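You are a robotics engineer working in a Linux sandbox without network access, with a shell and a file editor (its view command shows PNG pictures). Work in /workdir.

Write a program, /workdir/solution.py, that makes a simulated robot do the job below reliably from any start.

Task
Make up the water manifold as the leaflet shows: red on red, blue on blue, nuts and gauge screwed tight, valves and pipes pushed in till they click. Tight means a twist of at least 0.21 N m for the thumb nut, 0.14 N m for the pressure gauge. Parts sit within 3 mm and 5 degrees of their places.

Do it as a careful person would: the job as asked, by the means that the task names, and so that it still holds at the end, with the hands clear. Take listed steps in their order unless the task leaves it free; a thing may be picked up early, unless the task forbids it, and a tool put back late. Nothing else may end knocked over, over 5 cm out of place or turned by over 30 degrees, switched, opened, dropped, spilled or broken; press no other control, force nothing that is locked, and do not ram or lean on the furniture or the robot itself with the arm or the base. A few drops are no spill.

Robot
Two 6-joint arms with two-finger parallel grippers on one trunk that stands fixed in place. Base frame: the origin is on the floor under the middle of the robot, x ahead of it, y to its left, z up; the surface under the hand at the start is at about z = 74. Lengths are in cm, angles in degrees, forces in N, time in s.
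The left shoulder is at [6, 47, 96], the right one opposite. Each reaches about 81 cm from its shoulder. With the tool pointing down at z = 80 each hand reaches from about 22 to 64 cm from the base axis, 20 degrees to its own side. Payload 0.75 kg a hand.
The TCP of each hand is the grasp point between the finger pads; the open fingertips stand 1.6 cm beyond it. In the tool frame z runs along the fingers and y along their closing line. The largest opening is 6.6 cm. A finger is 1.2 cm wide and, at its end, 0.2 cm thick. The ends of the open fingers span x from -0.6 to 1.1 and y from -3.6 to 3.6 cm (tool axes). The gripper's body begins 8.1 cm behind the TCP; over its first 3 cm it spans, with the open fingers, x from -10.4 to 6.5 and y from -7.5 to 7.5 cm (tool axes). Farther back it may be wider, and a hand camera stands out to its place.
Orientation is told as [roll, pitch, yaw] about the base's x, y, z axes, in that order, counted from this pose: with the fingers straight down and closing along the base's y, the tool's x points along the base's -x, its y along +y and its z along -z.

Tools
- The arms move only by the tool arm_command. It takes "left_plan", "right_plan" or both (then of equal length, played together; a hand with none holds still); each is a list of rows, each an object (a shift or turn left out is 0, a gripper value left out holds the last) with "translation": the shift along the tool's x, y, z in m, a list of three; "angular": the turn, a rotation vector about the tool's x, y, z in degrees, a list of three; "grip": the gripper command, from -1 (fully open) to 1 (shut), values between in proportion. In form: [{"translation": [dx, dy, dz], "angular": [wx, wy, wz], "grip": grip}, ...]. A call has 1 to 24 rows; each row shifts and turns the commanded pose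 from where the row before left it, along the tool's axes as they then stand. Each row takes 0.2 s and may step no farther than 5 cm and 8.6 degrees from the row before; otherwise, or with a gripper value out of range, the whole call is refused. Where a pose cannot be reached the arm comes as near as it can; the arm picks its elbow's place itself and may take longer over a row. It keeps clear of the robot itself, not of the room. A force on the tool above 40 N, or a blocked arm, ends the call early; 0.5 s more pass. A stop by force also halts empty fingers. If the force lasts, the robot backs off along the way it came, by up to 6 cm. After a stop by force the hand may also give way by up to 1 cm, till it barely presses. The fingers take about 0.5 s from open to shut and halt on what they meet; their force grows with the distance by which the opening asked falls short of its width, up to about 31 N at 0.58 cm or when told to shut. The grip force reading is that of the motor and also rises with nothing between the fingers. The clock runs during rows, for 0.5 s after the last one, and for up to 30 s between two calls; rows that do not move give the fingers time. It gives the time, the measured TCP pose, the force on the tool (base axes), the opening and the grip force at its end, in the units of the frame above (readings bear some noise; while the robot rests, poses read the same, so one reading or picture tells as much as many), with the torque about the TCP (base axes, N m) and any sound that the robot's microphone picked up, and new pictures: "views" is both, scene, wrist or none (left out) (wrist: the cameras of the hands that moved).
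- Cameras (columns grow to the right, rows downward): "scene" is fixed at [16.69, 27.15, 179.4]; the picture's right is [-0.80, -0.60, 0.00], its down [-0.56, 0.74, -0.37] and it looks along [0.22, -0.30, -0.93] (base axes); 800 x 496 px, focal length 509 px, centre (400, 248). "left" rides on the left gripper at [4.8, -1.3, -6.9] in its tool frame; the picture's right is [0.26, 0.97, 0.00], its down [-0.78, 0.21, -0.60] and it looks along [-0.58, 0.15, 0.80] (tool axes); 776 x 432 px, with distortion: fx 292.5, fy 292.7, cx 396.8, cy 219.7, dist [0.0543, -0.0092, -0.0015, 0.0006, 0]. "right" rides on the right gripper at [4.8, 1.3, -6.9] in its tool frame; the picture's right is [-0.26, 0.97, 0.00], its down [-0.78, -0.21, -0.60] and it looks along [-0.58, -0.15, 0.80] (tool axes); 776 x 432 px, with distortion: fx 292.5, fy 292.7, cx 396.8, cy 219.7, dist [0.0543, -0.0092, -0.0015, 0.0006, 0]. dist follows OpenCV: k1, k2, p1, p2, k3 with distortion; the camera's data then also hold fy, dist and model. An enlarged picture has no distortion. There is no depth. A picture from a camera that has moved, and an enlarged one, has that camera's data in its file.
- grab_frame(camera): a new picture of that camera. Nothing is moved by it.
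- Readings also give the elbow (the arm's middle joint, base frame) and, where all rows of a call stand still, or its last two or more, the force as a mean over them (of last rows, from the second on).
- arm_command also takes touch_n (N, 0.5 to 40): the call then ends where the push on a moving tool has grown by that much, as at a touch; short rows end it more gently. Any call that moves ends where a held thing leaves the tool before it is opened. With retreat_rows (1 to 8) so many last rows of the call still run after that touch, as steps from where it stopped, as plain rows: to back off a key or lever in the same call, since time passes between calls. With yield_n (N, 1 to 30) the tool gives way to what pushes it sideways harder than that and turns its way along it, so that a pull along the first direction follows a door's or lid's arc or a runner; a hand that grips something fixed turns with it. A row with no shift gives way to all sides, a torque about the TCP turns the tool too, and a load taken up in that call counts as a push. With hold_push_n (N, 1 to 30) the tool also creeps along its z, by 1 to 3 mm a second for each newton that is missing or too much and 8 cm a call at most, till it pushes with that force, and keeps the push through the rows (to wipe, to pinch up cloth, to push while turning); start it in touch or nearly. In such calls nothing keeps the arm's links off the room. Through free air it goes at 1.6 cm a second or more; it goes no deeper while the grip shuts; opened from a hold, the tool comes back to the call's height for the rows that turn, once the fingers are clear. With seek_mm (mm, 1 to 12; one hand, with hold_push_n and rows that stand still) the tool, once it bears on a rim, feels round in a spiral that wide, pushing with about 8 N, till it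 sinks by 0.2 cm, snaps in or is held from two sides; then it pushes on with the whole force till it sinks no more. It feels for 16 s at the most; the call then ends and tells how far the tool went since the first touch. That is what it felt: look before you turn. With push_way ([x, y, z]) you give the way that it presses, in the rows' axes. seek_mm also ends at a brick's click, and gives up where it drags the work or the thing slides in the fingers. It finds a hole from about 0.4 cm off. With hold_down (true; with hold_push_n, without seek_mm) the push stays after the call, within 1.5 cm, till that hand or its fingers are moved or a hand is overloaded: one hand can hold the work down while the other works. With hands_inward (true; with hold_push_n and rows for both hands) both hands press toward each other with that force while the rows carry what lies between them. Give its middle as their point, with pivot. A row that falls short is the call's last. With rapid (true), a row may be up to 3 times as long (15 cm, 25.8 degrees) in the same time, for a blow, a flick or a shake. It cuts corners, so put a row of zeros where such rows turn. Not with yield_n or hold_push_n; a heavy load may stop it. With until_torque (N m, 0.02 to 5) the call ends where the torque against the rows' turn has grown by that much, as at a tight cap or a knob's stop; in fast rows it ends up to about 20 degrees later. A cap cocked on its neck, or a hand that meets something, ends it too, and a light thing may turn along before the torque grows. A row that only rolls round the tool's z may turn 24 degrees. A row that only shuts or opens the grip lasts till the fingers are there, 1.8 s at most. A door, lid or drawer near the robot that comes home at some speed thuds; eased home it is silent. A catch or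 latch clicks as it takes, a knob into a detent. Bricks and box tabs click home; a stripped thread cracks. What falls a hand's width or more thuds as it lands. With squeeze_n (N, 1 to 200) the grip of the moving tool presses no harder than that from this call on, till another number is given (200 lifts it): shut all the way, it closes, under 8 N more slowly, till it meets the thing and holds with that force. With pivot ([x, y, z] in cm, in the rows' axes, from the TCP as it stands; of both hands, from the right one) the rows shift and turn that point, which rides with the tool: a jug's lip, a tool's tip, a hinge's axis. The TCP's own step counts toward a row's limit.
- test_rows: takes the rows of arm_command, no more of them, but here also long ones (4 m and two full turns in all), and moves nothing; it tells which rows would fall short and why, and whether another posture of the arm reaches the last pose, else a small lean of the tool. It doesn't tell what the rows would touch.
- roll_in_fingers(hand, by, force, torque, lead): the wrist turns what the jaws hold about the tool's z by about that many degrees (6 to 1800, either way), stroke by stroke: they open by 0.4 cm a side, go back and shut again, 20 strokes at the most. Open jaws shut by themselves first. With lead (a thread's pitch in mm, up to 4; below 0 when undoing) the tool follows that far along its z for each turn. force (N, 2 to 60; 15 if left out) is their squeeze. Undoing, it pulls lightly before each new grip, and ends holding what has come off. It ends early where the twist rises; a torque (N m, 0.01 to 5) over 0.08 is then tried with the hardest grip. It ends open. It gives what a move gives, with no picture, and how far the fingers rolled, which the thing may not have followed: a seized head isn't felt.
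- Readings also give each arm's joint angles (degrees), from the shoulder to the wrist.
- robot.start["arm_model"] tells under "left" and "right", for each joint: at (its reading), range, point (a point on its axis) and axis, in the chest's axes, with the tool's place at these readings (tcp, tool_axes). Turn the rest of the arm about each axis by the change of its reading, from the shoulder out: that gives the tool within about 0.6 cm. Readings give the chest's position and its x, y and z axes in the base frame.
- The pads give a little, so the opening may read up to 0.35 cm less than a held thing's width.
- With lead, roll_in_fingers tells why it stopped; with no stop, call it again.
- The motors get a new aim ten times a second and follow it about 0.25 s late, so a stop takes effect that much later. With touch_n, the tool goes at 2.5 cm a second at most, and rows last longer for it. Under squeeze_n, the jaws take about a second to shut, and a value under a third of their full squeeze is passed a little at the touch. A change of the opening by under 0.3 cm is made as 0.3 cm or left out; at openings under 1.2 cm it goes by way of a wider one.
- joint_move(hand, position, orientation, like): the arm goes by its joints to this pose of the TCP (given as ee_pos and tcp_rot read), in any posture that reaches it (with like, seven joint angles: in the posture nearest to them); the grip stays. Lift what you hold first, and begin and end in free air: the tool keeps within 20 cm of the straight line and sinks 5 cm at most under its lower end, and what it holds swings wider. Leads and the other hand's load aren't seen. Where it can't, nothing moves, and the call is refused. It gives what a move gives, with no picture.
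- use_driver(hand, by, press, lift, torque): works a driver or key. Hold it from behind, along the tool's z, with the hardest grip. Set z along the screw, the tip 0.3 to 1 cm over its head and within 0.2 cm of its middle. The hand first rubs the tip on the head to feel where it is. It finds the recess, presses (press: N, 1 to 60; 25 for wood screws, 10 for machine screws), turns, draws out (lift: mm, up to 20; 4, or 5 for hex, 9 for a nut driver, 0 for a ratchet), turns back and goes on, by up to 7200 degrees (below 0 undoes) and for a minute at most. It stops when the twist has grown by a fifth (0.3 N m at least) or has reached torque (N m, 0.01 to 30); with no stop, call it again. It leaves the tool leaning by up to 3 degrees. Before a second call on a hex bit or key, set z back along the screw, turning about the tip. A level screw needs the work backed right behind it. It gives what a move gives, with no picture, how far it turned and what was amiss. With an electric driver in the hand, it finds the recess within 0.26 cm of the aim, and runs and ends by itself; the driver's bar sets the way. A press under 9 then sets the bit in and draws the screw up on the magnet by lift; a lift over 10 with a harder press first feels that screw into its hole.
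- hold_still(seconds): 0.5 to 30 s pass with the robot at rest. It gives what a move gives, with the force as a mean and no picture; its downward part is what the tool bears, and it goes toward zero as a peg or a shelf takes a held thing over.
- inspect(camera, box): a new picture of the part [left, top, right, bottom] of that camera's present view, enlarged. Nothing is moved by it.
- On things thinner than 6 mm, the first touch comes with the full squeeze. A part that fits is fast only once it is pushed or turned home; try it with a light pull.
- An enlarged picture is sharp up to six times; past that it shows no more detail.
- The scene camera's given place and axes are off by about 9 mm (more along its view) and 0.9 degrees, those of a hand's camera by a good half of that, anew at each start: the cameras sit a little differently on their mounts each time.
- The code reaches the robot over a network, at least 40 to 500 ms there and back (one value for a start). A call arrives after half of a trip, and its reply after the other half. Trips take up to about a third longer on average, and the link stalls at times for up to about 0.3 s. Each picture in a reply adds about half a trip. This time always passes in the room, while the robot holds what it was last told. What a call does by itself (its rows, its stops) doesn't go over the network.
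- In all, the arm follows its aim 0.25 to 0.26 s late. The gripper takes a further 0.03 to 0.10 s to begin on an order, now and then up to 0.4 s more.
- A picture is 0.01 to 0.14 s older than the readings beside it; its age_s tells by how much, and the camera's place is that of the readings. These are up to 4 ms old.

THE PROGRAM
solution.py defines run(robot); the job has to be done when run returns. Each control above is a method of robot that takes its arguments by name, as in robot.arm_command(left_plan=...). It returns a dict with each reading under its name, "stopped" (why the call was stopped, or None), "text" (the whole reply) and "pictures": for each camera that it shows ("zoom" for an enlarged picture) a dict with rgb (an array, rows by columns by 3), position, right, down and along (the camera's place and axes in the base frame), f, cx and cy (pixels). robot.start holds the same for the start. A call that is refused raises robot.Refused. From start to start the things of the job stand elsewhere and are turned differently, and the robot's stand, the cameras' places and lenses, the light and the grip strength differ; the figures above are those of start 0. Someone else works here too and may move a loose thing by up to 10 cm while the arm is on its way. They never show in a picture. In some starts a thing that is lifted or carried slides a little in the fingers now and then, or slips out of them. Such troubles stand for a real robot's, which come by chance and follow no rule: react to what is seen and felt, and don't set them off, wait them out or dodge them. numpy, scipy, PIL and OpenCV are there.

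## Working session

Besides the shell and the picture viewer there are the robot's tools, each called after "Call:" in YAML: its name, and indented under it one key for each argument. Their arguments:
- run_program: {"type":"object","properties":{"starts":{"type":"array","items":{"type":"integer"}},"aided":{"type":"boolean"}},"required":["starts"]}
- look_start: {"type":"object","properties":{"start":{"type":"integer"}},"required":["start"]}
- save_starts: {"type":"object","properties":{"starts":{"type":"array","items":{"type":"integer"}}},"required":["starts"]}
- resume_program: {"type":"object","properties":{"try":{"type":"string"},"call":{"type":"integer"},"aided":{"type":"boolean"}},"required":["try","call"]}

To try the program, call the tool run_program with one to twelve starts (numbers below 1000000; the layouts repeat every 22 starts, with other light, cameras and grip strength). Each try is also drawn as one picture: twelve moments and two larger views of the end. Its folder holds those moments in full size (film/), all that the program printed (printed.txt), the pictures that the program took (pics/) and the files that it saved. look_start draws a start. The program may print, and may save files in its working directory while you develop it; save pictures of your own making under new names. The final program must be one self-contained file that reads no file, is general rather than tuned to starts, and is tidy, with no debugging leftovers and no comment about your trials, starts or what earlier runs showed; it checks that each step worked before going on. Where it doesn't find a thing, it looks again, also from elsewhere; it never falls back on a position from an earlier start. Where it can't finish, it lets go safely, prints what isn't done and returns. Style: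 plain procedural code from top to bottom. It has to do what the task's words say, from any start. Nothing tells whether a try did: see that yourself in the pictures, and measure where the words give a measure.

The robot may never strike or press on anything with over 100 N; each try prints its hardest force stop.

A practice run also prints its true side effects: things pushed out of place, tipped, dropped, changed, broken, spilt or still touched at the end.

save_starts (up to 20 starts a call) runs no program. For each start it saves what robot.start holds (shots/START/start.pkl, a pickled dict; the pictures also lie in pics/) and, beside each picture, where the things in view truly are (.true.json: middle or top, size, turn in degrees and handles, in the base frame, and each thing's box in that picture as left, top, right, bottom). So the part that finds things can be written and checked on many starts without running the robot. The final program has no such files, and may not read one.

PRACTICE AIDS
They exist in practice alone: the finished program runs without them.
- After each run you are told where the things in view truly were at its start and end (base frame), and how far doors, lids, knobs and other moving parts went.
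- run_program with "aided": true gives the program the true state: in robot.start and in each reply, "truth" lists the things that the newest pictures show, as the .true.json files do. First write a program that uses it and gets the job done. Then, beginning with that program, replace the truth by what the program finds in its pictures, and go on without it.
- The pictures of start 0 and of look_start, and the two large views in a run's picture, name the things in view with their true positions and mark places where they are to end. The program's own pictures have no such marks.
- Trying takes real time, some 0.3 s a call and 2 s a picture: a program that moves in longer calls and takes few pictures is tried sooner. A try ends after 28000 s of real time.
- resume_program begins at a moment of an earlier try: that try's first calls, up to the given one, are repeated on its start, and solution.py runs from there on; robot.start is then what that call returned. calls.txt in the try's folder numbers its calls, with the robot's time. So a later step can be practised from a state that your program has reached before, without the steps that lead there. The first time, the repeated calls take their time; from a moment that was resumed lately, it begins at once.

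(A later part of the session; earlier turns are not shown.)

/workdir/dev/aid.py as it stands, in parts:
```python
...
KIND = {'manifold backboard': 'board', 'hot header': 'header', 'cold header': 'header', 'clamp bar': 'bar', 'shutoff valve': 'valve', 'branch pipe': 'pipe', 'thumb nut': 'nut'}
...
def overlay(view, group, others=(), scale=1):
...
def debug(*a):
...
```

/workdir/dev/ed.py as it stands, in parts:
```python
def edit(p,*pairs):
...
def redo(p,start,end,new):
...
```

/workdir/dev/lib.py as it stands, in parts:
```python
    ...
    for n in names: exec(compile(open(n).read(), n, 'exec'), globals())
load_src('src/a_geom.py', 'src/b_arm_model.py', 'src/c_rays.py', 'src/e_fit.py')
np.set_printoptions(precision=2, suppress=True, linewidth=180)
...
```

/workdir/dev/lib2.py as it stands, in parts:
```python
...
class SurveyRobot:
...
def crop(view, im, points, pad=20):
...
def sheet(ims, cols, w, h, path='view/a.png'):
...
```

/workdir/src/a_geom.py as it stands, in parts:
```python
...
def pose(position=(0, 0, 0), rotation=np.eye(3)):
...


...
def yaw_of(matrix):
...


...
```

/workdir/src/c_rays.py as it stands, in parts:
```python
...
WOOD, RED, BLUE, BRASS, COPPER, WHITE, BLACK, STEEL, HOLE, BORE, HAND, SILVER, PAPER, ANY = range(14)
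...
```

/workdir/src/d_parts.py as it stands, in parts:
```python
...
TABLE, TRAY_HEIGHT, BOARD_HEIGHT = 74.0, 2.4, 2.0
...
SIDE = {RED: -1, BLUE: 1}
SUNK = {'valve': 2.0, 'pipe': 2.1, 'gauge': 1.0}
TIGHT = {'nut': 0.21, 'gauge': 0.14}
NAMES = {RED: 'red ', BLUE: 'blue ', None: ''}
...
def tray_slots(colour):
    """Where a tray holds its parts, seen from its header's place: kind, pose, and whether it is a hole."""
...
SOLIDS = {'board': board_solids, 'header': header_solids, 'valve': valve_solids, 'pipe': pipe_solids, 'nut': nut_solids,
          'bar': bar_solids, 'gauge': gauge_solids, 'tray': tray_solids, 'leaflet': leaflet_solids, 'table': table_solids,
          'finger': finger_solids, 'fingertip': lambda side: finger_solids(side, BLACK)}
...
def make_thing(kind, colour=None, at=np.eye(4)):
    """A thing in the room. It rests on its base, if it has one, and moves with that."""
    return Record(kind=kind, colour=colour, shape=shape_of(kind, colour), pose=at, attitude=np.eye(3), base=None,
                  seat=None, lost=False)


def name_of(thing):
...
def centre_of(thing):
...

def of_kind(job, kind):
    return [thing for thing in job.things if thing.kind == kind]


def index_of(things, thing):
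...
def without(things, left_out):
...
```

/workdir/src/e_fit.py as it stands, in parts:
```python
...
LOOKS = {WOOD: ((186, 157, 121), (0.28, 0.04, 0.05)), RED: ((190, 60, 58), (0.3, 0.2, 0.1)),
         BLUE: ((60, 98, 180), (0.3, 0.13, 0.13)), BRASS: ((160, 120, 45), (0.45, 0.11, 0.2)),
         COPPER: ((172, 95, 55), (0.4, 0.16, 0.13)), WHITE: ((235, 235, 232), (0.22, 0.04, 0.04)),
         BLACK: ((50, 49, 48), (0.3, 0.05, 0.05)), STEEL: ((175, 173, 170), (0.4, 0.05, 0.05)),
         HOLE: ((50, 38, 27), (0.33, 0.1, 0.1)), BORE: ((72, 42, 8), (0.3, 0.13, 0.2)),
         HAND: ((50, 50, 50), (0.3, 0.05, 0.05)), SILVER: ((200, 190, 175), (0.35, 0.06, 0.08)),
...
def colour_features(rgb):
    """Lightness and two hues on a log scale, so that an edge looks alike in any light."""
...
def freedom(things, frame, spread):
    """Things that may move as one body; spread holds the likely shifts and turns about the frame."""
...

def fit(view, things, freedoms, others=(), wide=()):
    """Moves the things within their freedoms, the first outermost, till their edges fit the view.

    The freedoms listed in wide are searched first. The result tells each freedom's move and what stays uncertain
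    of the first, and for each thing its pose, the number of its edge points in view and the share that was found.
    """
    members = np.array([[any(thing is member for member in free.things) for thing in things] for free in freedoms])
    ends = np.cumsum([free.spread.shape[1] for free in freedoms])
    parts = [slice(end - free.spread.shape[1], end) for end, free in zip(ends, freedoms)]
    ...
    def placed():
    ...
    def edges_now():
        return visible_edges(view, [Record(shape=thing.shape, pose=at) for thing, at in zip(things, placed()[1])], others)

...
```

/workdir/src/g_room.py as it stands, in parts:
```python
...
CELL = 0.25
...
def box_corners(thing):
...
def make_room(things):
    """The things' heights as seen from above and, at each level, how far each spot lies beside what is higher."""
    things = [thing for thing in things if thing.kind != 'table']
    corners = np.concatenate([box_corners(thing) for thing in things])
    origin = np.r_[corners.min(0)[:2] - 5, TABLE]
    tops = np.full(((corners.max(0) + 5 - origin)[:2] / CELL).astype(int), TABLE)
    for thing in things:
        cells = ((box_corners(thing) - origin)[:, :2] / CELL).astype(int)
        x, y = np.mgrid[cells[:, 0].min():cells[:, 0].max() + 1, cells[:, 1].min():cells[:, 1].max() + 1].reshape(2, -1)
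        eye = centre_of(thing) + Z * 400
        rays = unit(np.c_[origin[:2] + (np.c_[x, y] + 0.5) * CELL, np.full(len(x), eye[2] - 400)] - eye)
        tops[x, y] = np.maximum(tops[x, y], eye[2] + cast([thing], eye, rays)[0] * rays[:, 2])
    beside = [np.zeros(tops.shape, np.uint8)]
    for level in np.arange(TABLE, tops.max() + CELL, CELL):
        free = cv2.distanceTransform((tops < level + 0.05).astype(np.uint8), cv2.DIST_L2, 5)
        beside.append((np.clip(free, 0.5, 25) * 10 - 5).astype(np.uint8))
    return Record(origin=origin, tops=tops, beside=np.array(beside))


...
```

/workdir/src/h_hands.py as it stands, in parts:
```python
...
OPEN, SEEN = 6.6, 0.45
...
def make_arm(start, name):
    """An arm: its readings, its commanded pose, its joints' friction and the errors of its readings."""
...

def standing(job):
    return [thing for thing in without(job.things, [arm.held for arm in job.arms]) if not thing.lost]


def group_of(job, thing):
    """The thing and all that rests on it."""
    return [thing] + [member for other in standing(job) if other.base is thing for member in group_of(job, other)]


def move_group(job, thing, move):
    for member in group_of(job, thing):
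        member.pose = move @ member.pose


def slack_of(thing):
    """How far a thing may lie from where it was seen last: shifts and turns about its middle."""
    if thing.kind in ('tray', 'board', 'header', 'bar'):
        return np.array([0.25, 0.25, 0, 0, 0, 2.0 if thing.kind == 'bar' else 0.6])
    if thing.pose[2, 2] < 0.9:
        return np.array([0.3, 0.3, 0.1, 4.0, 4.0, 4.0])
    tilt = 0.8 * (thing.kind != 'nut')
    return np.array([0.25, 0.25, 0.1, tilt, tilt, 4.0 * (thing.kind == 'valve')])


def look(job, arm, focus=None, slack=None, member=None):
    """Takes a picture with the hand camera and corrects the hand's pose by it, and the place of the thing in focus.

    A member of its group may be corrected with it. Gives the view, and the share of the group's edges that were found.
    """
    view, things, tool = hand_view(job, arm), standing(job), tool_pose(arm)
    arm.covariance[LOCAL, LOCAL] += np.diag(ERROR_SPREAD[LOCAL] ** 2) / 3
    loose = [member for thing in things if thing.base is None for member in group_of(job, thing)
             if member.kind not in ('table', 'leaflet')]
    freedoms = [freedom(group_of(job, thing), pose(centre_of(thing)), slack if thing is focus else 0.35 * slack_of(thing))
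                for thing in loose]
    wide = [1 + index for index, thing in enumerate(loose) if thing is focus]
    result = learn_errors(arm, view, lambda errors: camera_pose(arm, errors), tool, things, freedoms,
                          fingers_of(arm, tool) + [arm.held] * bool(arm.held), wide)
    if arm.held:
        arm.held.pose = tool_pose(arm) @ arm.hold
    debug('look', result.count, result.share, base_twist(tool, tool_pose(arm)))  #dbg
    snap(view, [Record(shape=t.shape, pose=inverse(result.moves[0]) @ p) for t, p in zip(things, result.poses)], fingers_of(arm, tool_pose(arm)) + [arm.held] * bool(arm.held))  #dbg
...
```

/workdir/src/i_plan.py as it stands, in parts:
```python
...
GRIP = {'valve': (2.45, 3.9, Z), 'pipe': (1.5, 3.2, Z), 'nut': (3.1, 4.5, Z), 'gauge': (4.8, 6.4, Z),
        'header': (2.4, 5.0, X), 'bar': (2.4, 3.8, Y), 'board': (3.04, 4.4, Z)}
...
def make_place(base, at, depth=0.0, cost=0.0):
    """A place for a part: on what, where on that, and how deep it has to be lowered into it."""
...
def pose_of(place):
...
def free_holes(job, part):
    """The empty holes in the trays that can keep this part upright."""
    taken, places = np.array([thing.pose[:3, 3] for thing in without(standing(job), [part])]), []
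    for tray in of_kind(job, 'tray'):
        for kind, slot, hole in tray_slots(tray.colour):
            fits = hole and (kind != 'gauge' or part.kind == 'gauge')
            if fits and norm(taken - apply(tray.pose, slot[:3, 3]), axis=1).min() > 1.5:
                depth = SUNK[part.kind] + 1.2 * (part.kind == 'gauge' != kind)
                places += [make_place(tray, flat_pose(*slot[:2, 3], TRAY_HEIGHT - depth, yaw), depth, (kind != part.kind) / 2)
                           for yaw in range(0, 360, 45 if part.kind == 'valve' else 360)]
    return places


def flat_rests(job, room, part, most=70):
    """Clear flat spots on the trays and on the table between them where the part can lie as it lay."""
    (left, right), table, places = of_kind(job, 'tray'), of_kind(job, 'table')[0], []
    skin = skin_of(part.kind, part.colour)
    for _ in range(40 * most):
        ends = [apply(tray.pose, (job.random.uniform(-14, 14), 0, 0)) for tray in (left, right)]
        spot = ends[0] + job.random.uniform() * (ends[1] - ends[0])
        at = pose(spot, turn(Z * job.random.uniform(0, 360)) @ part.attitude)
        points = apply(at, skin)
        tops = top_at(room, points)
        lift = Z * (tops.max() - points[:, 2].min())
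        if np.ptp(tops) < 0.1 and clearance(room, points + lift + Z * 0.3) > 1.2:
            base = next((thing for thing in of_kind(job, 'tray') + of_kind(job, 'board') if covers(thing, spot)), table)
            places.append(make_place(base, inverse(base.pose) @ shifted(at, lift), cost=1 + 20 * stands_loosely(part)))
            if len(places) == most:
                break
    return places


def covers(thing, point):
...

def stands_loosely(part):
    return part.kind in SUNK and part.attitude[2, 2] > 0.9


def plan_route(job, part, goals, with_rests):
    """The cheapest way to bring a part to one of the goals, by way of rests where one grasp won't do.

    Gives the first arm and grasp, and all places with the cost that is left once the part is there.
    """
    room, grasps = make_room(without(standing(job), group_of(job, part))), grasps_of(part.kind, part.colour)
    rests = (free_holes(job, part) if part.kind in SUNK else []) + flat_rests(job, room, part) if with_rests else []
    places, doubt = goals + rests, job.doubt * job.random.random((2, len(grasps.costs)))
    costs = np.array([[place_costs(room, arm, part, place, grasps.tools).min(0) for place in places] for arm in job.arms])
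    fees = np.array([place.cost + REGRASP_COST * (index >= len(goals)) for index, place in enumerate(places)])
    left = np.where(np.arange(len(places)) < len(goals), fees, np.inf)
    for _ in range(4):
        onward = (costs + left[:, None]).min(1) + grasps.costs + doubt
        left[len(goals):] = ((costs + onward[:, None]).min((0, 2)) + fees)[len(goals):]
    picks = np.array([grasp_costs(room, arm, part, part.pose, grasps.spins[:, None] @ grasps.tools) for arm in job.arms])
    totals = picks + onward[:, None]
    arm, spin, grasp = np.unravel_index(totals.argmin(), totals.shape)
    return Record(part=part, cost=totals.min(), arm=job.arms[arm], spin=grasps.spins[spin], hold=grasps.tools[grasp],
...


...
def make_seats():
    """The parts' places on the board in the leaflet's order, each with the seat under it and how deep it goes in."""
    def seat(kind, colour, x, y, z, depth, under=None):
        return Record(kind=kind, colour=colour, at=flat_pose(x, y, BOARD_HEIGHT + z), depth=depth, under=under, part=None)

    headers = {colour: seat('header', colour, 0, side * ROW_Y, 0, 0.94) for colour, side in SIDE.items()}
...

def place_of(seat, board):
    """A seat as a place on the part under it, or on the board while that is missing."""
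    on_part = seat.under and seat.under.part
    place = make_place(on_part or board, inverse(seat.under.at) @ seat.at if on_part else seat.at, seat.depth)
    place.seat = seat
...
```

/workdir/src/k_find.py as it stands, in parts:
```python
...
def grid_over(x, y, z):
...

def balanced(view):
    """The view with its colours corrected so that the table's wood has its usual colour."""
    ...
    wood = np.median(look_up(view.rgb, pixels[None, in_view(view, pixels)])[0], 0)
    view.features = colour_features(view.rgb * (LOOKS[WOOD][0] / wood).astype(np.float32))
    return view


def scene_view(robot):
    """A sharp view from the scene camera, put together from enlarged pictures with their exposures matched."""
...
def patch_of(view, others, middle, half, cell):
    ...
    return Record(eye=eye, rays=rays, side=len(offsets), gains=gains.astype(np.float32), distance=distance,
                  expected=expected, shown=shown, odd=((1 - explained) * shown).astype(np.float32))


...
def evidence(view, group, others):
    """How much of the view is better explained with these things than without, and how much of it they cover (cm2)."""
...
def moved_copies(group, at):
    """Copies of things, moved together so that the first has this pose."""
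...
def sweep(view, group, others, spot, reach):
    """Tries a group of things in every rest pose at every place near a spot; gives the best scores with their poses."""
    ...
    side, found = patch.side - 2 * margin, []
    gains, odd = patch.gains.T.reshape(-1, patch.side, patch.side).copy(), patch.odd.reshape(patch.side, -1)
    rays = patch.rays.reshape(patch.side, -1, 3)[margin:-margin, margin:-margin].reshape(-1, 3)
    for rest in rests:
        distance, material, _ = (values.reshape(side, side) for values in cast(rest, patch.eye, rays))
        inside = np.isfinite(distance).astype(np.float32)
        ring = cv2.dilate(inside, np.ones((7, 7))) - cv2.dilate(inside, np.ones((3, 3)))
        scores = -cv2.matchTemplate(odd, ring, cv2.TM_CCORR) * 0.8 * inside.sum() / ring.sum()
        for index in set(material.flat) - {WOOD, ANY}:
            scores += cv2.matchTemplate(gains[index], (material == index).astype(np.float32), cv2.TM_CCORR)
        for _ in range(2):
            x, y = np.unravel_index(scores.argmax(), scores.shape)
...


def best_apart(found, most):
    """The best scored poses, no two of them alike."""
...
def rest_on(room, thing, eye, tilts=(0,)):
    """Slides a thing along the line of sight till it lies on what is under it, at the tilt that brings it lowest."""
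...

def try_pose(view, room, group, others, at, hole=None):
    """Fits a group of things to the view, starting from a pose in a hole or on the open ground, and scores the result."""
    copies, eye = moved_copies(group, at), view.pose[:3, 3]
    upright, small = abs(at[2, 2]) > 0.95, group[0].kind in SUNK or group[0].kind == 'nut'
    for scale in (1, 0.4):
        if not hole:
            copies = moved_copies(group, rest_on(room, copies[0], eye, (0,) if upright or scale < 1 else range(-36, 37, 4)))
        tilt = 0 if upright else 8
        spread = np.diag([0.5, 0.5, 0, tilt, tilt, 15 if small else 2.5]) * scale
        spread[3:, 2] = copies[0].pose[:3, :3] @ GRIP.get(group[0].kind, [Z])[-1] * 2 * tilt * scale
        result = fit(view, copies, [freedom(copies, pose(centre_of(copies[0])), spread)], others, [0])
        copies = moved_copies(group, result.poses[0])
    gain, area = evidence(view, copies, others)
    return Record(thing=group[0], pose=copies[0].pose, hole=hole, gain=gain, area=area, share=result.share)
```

View /workdir/view/a.png

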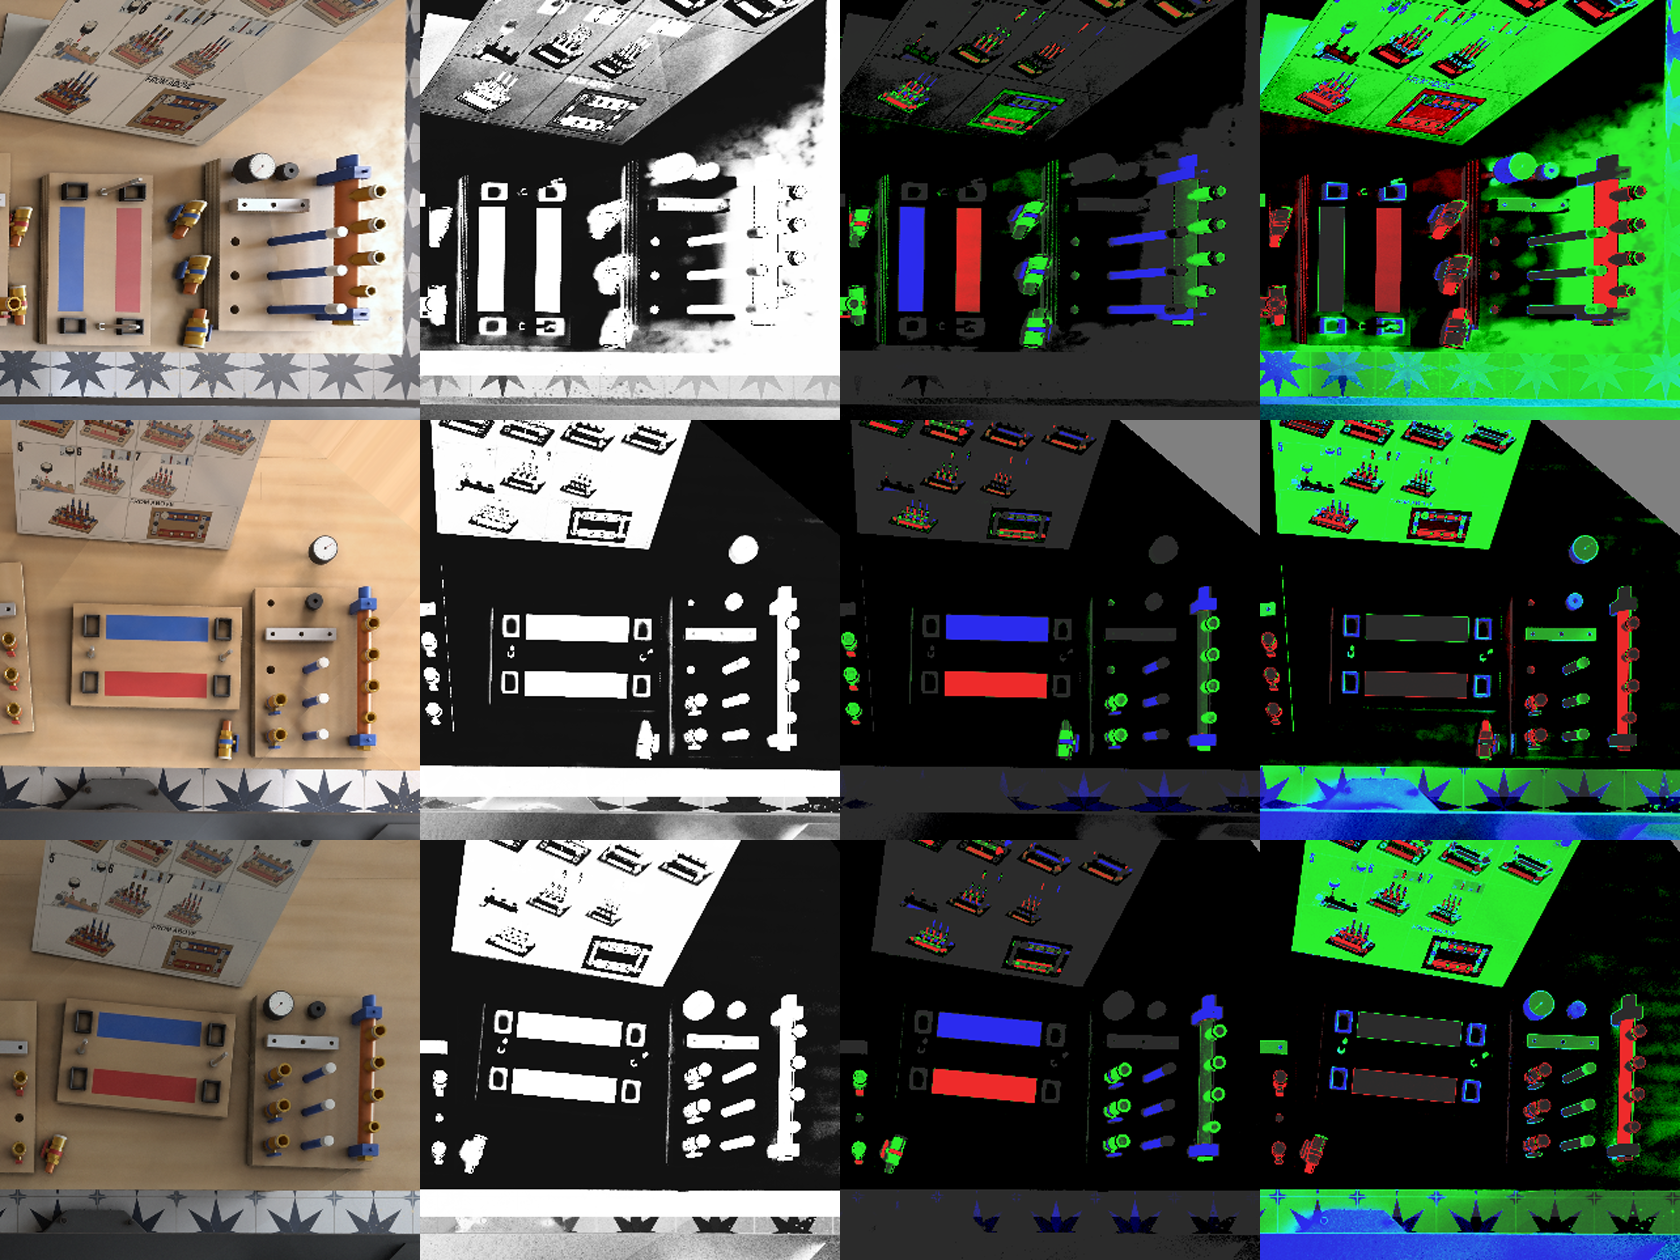

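```bash
cd /workdir && cat > /tmp/p.py <<'E'
exec(open('/workdir/dev/ed.py').read())
edit('src/k_find.py', """    gains, odd = patch.gains.T.reshape(-1, patch.side, patch.side).copy(), patch.odd.reshape(patch.side, -1)
""", """    gains = patch.gains.T.reshape(-1, patch.side, patch.side).copy()
""", """        inside = np.isfinite(distance).astype(np.float32)
""", """        inside = np.isfinite(distance).astype(np.float32)
        masks = {index: (material == index).astype(np.float32) for index in set(material.flat) - {WOOD, ANY}}
""", """        scores = -cv2.matchTemplate(odd, ring, cv2.TM_CCORR) * 0.8 * inside.sum() / ring.sum()
        for index in set(material.flat) - {WOOD, ANY}:
            scores += cv2.matchTemplate(gains[index], (material == index).astype(np.float32), cv2.TM_CCORR)
""", """        alike = sum(np.maximum(gains[index], 0) * mask.sum() for index, mask in masks.items())
        scores = sum(cv2.matchTemplate(gains[index], mask, cv2.TM_CCORR) for index, mask in masks.items())
        scores -= cv2.matchTemplate(alike, ring / ring.sum(), cv2.TM_CCORR)
""", "expected=expected, shown=shown, odd=((1 - explained) * shown).astype(np.float32))", "expected=expected, shown=shown)")
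redo('src/k_find.py', "def try_pose(", None, '''def try_pose(view, room, group, others, at, hole=None):
    """Fits a group of things to the view, starting from a pose in a hole or on the open ground, and scores the result."""
    copies, eye, kind = moved_copies(group, at), view.pose[:3, 3], group[0].kind
    tilt = 8 * (abs(at[2, 2]) < 0.95)
    for scale in (1, 0.4):
        if not hole:
            copies = moved_copies(group, rest_on(room, copies[0], eye, range(-36, 37, 4) if tilt and scale == 1 else (0,)))
        spread = np.diag([0.15 if hole else 0.6] * 2 + [0.3 * bool(hole), tilt, tilt, 15 if kind in SUNK else 2.5])
        if tilt:
            spread[3:, 2] = 2 * tilt * copies[0].pose[:3, :3] @ GRIP[kind][2]
        result = fit(view, copies, [freedom(copies, pose(centre_of(copies[0])), scale * spread)], others, [0])
        copies = moved_copies(group, result.poses[0])
    return Record(thing=group[0], copies=copies, hole=hole, share=result.share)


def holes_for(job, part):
    """The tray holes and the seats into which a lost part may have slid."""
    seats = [place_of(job, seat) for seat in job.seats if (seat.kind, seat.colour, seat.part) == (part.kind, part.colour, None)]
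    return [place for place in seats + free_holes(job, part) if not is_lost(place.base)]


def trials_for(job, view, room, thing, spots, reach):
    """The likeliest poses of a lost thing in a view."""
    group, known = group_of(job, thing), standing(job) + view.fingers
    holes = holes_for(job, thing)
    scores = [evidence(view, moved_copies(group, pose_of(hole)), known)[0] for hole in holes]
    trials = [try_pose(view, room, group, known, pose_of(hole), hole) for hole, score in zip(holes, scores)
              if score > max(0.5, 0.8 * max(scores))]
    count = sum(other.lost and other.shape is thing.shape for other in job.things)
    for coarse in best_apart([pair for spot in spots for pair in sweep(view, group, known, spot, reach)], 2 * count + 1):
        middle = centre_of(moved_copies(group, coarse)[0])
        for at in best_apart(sweep(view, group, known, np.r_[middle[:2], TABLE], 0.25 * reach), 2):
            trials.append(try_pose(view, room, group, known, at))
    return trials


def find(job, view, spots, reach, kinds=SOLIDS):
    """Looks for the lost things of these kinds within reach of the spots, and keeps the best matches first."""
    room = make_room(standing(job))
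    room.tops = cv2.erode(room.tops, np.ones((5, 5)))
    lost = {name_of(thing): thing for thing in job.things if thing.lost and thing.kind in kinds}
    trials = [trial for thing in lost.values() for trial in trials_for(job, view, room, thing, spots, reach)]
    while trials:
        for trial in trials:
            trial.gain, trial.area = evidence(view, trial.copies, standing(job) + view.fingers)
            trial.score = trial.gain * (trial.share + 0.3 + 0.2 * bool(trial.hole))
        best = max(trials, key=lambda trial: trial.score)
        trials = without(trials, [best])
        thing = next((thing for thing in job.things if thing.lost and thing.shape is best.thing.shape), None)
        big = best.area > 100
        debug('trial', name_of(best.thing), bool(thing), best.hole and best.hole.base.kind, best.gain, best.area, best.share, best.copies[0].pose[:3, 3], best.copies[0].pose[2, :3])  #dbg
        if thing and best.gain > max(0.2 * best.area, 1.5) and (big or best.share > SEEN) and on_table(job, best.copies[0]):
            move_group(job, thing, best.copies[0].pose @ inverse(thing.pose))
            thing.lost = False
            if thing.kind not in BASES:
                come_to_rest(thing, best.hole or make_place(base_under(job, centre_of(thing)), None))
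        trials = [trial for trial in trials if trial.gain > 1.5
                  and any(thing.lost and thing.shape is trial.thing.shape for thing in job.things)]


def front_line(job):
    """The x of the trays' front ends, behind which the table is sure to be."""
    return min([box_corners(tray)[:, 0].min() for tray in of_kind(job, 'tray') if not tray.lost], default=0)


def on_table(job, thing):
    return centre_of(thing)[0] > front_line(job) - 6


def check_places(job, view):
    """Fits the scene camera and all things to the view together; things that are not in their places are lost."""
    things = standing(job)
    loose = [thing for thing in top_down(job) if not thing.seat]
    freedoms = [freedom(group_of(job, thing), pose(centre_of(thing)), slack_of(thing) * (1, 1, 0, 1, 1, 1) * (4 if thing.kind in BASES else 0.5))
                for thing in loose]
    result = fit(view, things, [freedom(things, view.pose, (0.5, 0.5, 0.9, 0.6, 0.6, 0.6))] + freedoms, most=4000)
    job.camera = view.pose = inverse(result.moves[0]) @ view.pose
    poses = inverse(result.moves[0]) @ result.poses
    for thing in loose:
        if result.shares[index_of(things, thing)] > SEEN or thing.kind in BASES:
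            move_group(job, thing, poses[index_of(things, thing)] @ inverse(thing.pose))
    for thing in top_down(job):
        if thing.kind != 'tray' and not is_lost(thing) and not (thing.seat and thing.kind in (*SUNK, *TIGHT)):
            group = group_of(job, thing)
            gain, area = evidence(view, group, without(standing(job), group))
            debug('check', name_of(thing), gain, area, result.shares[index_of(things, thing)])  #dbg
            if area > 2 and gain < (-0.3 if result.shares[index_of(things, thing)] > 0.6 else 0.1) * area:
                lose(thing)


def survey(job):
    """Finds everything with the scene camera, while the arms are parked."""
    view = scene_view(job.robot)
    view.pose = view.pose if job.camera is None else job.camera
    find(job, view, grid_over((40, 70), (-40, 0, 40), TABLE), 22, BASES)
    check_places(job, view)
    find(job, view, grid_over((40, 70), (-40, 0, 40), TABLE), 22, BASES)
    find(job, view, grid_over((36, 66), np.arange(-60, 61, 30), TABLE), 16)


def make_things():
    """The things of the job, all still to be found. The parts are looked for in their trays first."""
    table, board, leaflet = (make_thing(kind, None, pose(Z * TABLE)) for kind in ('table', 'board', 'leaflet'))
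    things = [table, board, leaflet]
    for colour in SIDE:
        tray = make_thing('tray', colour, table.pose)
        things.append(tray)
        for kind, slot, hole in tray_slots(colour):
            things.append(make_thing(kind, colour if kind in ('header', 'valve', 'pipe') else None, tray.pose @ slot))
            come_to_rest(things[-1], make_place(tray, slot, SUNK[kind] if hole else 0.0))
    for thing in things:
        thing.lost = thing.kind in BASES
    return things


''')
edit('src/k_find.py', "    view.features = colour_features(view.rgb * (LOOKS[WOOD][0] / wood).astype(np.float32))\n", "    view.features, view.fingers = colour_features(view.rgb * (LOOKS[WOOD][0] / wood).astype(np.float32)), list(fingers)\n", "def balanced(view):", "def balanced(view, fingers=()):")
edit('src/e_fit.py', "def fit(view, things, freedoms, others=(), wide=()):", "def fit(view, things, freedoms, others=(), wide=(), most=1500):", "zip(things, placed()[1])], others)", "zip(things, placed()[1])], others, most)")
edit('src/d_parts.py', "TIGHT = {", "BASES = ('board', 'tray', 'leaflet')\nTIGHT = {", "base=None,\n                  seat=None, lost=False)", "base=None,\n                  depth=0.0, seat=None, lost=False)",
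"def of_kind(", '''def is_lost(thing):
    return thing.lost or (thing.base is not None and is_lost(thing.base))


def lose(thing):
    """Notes that a thing is no longer where it was."""
    if thing.seat:
        thing.seat.part, thing.seat.done = None, False
    thing.lost, thing.base, thing.seat = True, None, None


def come_to_rest(part, place):
    """Notes on what a part rests, how deep in it, and which way up."""
    part.base, part.depth, part.attitude = place.base, place.depth, part.pose[:3, :3]


def of_kind(''')
redo('src/h_hands.py', "def standing(job):", "def move_group", '''def standing(job):
    return [thing for thing in without(job.things, [arm.held for arm in job.arms]) if not is_lost(thing)]


def group_of(job, thing):
    """The thing and all that rests on it."""
    return [thing] + [member for other in job.things if other.base is thing for member in group_of(job, other)]


def top_down(job):
    """The things on the table, each before those that rest on it."""
    return [member for thing in standing(job) if thing.base is None for member in group_of(job, thing) if member.kind != 'table']


''')
edit('src/h_hands.py', """    loose = [member for thing in things if thing.base is None for member in group_of(job, thing)
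             if member.kind not in ('table', 'leaflet')]
""", "    loose = top_down(job)\n", "if thing.kind in ('tray', 'board', 'header', 'bar'):", "if thing.kind in (*BASES, 'header', 'bar'):")
edit('src/i_plan.py', """            base = next((thing for thing in of_kind(job, 'tray') + of_kind(job, 'board') if covers(thing, spot)), table)
""", "            base = base_under(job, spot)\n", "(left, right), table, places = of_kind(job, 'tray'), of_kind(job, 'table')[0], []", "(left, right), places = of_kind(job, 'tray'), []",
"def stands_loosely", '''def base_under(job, point):
    return next((thing for thing in standing(job) if thing.kind in ('tray', 'board') and covers(thing, point)), job.things[0])


def stands_loosely''', "def place_of(seat, board):", "def place_of(job, seat):", "make_place(on_part or board,", "make_place(on_part or of_kind(job, 'board')[0],",
"under=under, part=None)", "under=under,\n                      part=None, done=False)",
"""    for tray in of_kind(job, 'tray'):
        for kind, slot, hole in tray_slots(tray.colour):
            fits = hole and (kind""", """    for tray in of_kind(job, 'tray') * (part.kind in SUNK):
        for kind, slot, hole in tray_slots(tray.colour):
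            fits = hole and (kind""", "(free_holes(job, part) if part.kind in SUNK else []) + flat_rests", "free_holes(job, part) + flat_rests")
edit('src/g_room.py', """    things = [thing for thing in things if thing.kind != 'table']
    corners = np.concatenate([box_corners(thing) for thing in things])
""", """    things = [thing for thing in things if thing.kind != 'table']
    corners = np.concatenate([box_corners(thing) for thing in things] or [np.zeros((1, 3))])
""", "np.arange(TABLE, tops.max() + CELL, CELL)", "np.arange(TABLE, tops.max() + 2 * CELL, CELL)")
E
python3 /tmp/p.py; cat > dev/c2.py <<'E'
exec(open('/workdir/dev/lib2.py').read())
VERB='-v' in sys.argv
if not VERB: debug=lambda *a:None
def survey_job(s):
    r=SurveyRobot(s); job=Record(robot=r,arms=[make_arm(r.start,n) for n in('left','right')],things=make_things(),random=np.random.default_rng(0),doubt=0,seats=make_seats(),camera=None,heard='')
    survey(job); return job
def compare(job,truth):
    A=[];B=[];N=[]
    for t in truth:
        c=[p for p in standing(job) if p.kind==KIND[t['name']]]
        if not c: continue
        p=min(c,key=lambda p:norm(centre_of(p)-t['centre'])); A.append(centre_of(p));B.append(t['centre']);N.append(p)
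    A,B=np.array(A),np.array(B); M,_=cv2.estimateAffinePartial2D(A[:,:2],B[:,:2],method=cv2.LMEDS); k=norm(M[:,0]); R=M[:,:2]/k
    d=B-np.c_[(A[:,:2]-A[:,:2].mean(0))@R.T+np.median(B[:,:2]-(A[:,:2]-A[:,:2].mean(0))@R.T,0),A[:,2]]
    return 'shift',(B-A).mean(0)[:2],'scale %.3f'%k,'yaw %.1f'%yaw_of(R),'med %.2f'%np.median(norm(d,axis=1)),[(name_of(p),e.round(1).tolist()) for p,e in zip(N,d) if norm(e)>.55]
if __name__=='__main__':
  ims=[]
  for s in map(int,[a for a in sys.argv[1:] if a!='-v']):
    t0=time.time(); job=survey_job(s)
    print(s,'%.0fs'%(time.time()-t0),'lost',[name_of(t) for t in job.things if t.lost],*compare(job,job.robot.start['truth']))
    pickle.dump({k:v for k,v in vars(job).items() if k!='robot'},open(f'/tmp/job{s}.pkl','wb'))
    v=scene_view(job.robot); v.pose=job.camera; ims.append(crop(v,overlay(v,standing(job)),np.concatenate([box_corners(t) for t in standing(job) if t.kind not in('table','leaflet')]),10))
  sheet(ims,2,950,800)
E
python3 dev/c2.py -v 23 2>&1 | cut -c1-150 | tail -70
```

```text
 trial leaflet True None 1281.64 2639.52 0.11 [ 38.61 -21.33  74.  ] [0. 0. 1.]
 trial board True None 287.08 235.30 0.84 [42.66 10.03 74.  ] [0. 0. 1.]
 check board 265.29 229.91 0.98
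 check leaflet 1250.63 2661.12 0.14
 trial blue tray True None 0.00 0.00 0.00 [  42.12 -127.97   46.  ] [0. 0. 1.]
 trial blue tray True None 24.16 50.40 0.09 [ 36.09 -73.07  74.  ] [0. 0. 1.]
 trial red tray True None 3.00 12.40 0.08 [93.32 77.56 74.  ] [0. 0. 1.]
Traceback (most recent call last):
  File "/workdir/dev/c2.py", line 20, in <module>
    print(s,'%.0fs'%(time.time()-t0),'lost',[name_of(t) for t in job.things if t.lost],*compare(job,job.robot.start['truth']))
                                                                                        ~~~~~~~^^^^^^^^^^^^^^^^^^^^^^^^^^^^^^
  File "/workdir/dev/c2.py", line 13, in compare
    A,B=np.array(A),np.array(B); M,_=cv2.estimateAffinePartial2D(A[:,:2],B[:,:2],method=cv2.LMEDS); k=norm(M[:,0]); R=M[:,:2]/k
                                                                                                           ~^^^^^
TypeError: 'NoneType' object is not subscriptable
```

```bash
cd /workdir && wc -l src/*.py dev/*.py && cat src/a_geom.py src/b_arm_model.py
```

```text
    81 src/a_geom.py
    52 src/b_arm_model.py
   121 src/c_rays.py
   171 src/d_parts.py
   217 src/e_fit.py
    83 src/g_room.py
   338 src/h_hands.py
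   218 src/i_plan.py
   260 src/j_skills.py
   252 src/k_find.py
    71 dev/aid.py
    66 dev/ba.py
    26 dev/c1.py
    23 dev/c2.py
    36 dev/e10.py
    21 dev/e11.py
    23 dev/e12.py
    13 dev/e13.py
    13 dev/e14.py
    44 dev/e8.py
    21 dev/e9.py
     9 dev/ed.py
    19 dev/lib.py
    25 dev/lib2.py
    34 dev/m1.py
    15 dev/m2.py
    30 dev/m3.py
    22 dev/m4.py
    11 dev/m5.py
    12 dev/m6.py
    36 dev/m7.py
    12 dev/m8.py
    11 dev/mont.py
    48 dev/pshapes.py
    24 dev/t1.py
    21 dev/t2.py
    25 dev/t3.py
    27 dev/w0.py
    48 dev/x0.py
     7 dev/z1.py
    21 dev/z2.py
     6 dev/z3.py
  2613 total
"""Assembles the water manifold of the leaflet with two arms.

Every part has a small solid model. The models are fitted to the edges in the pictures: in the scene camera to
find the parts, in the hand cameras to find where the hand and the part in it truly are. Lengths are in cm.
"""
from functools import cache
from itertools import product
from types import SimpleNamespace as Record

import cv2
import numpy as np
from numpy.linalg import inv as inverse, norm
from scipy.spatial import ConvexHull
from scipy.spatial.transform import Rotation

# ---------------------------------------------------------------- poses

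X, Y, Z = np.eye(3)


def unit(v):
    return np.asarray(v, float) / norm(v, axis=-1, keepdims=True)


def turn(vector):
    """Rotation matrix of a rotation vector in degrees."""
    return cv2.Rodrigues(np.radians(np.asarray(vector, float)))[0]


def turn_vector(rotation):
    return Rotation.from_matrix(rotation).as_rotvec(degrees=True)


def pose(position=(0, 0, 0), rotation=np.eye(3)):
    matrix = np.eye(4)
    matrix[:3, :3], matrix[:3, 3] = rotation, position
    return matrix


def flat_pose(x, y, z, yaw=0.0):
    return pose((x, y, z), turn(Z * yaw))


def apply(matrix, points):
    return np.asarray(points) @ matrix[:3, :3].T + matrix[:3, 3]


def shifted(matrix, shift):
    return pose(matrix[:3, 3] + shift, matrix[:3, :3])


def twist_pose(twist):
    return pose(twist[:3], turn(twist[3:]))


def pose_twist(matrix):
    return np.r_[matrix[:3, 3], turn_vector(matrix[:3, :3])]


def about(frame, twist):
    """The move that shifts and turns things by a twist that is given in the frame's axes."""
    return frame @ twist_pose(twist) @ inverse(frame)


def yaw_of(matrix):
    return np.degrees(np.arctan2(matrix[1, 0], matrix[0, 0]))


def wrap(angle, period=360.0):
    return (angle + period / 2) % period - period / 2


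def angle_between(a, b):
    return np.degrees(np.arccos(np.clip(unit(a) @ unit(b), -1, 1)))


def gap(a, b):
    """Distance and angle between two poses."""
    return norm(a[:3, 3] - b[:3, 3]), norm(turn_vector(a[:3, :3].T @ b[:3, :3]))


# ---------------------------------------------------------------- the arm's geometry

TOOL_DOWN = np.diag([-1.0, 1.0, -1.0])
JOINT_LOW, JOINT_HIGH = np.array([-175, -104, 2, -175, -105, -175]), np.array([175, 70, 178, 175, 126, 175])
UPPER_ARM, UPPER_BEND, FOREARM, HAND_LENGTH = 30.6, 11.3, 30.0, 20.0


def tool_rotation(azimuth, lean=0.0):
    """The tool pointing down, its camera behind it as seen along the azimuth, and its tip leaning that way."""
    return turn(Z * azimuth) @ turn(Y * -lean) @ TOOL_DOWN


def forward(shoulder, joints):
    """The tool's pose at these joint angles, and a point and the direction of each joint's axis."""
    frame, points, axes = pose(shoulder), [], []
    bends = joints + np.array([0, UPPER_BEND, -UPPER_BEND, 0, 0, 0])
    for axis, angle, length in zip((Z, Y, Y, Z, Y, Z), bends, (0, UPPER_ARM, FOREARM, 0, HAND_LENGTH, 0)):
        points.append(frame[:3, 3])
        axes.append(frame[:3, :3] @ axis)
        frame = frame @ pose(rotation=turn(axis * angle)) @ pose(Z * length)
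    return frame, np.array(points), np.array(axes)


def jacobian(shoulder, joints):
    """The tool's shift and turn, in the base's axes, for one degree of each joint."""
    tool, points, axes = forward(shoulder, joints)
    return np.r_[np.radians(np.cross(axes, tool[:3, 3] - points)).T, axes.T]


def backward(shoulder, tools):
    """Joint angles (elbow up, wrist not flipped) for one tool pose or many, and the reach that is left."""
    wrist = tools[..., :3, 3] - HAND_LENGTH * tools[..., :3, 2] - shoulder
    away = norm(wrist, axis=-1)
    waist = np.arctan2(wrist[..., 1], wrist[..., 0])
    elbow = np.arccos(np.clip((away ** 2 - UPPER_ARM ** 2 - FOREARM ** 2) / (2 * UPPER_ARM * FOREARM), -1, 1))
    upper = np.arccos(wrist[..., 2] / away) - np.arctan2(FOREARM * np.sin(elbow), UPPER_ARM + FOREARM * np.cos(elbow))
    forearm = Rotation.from_euler('ZY', np.stack([waist, upper + elbow], -1).reshape(-1, 2)).inv().as_matrix()
    rest = forearm.reshape(*waist.shape, 3, 3) @ tools[..., :3, :3]
    angles = np.stack([waist, upper, elbow, np.arctan2(rest[..., 1, 2], rest[..., 0, 2]),
                       np.arccos(np.clip(rest[..., 2, 2], -1, 1)), np.arctan2(rest[..., 2, 1], -rest[..., 2, 0])], -1)
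    return np.degrees(angles) - np.array([0, UPPER_BEND, -UPPER_BEND, 0, 0, 0]), UPPER_ARM + FOREARM - away


def base_twist(start, end):
    """The shift and turn from one pose to another, in the base's axes."""
    return np.r_[end[:3, 3] - start[:3, 3], turn_vector(end[:3, :3] @ start[:3, :3].T)]


def twisted(matrix, twist):
    return pose(matrix[:3, 3] + twist[:3], turn(twist[3:]) @ matrix[:3, :3])
```

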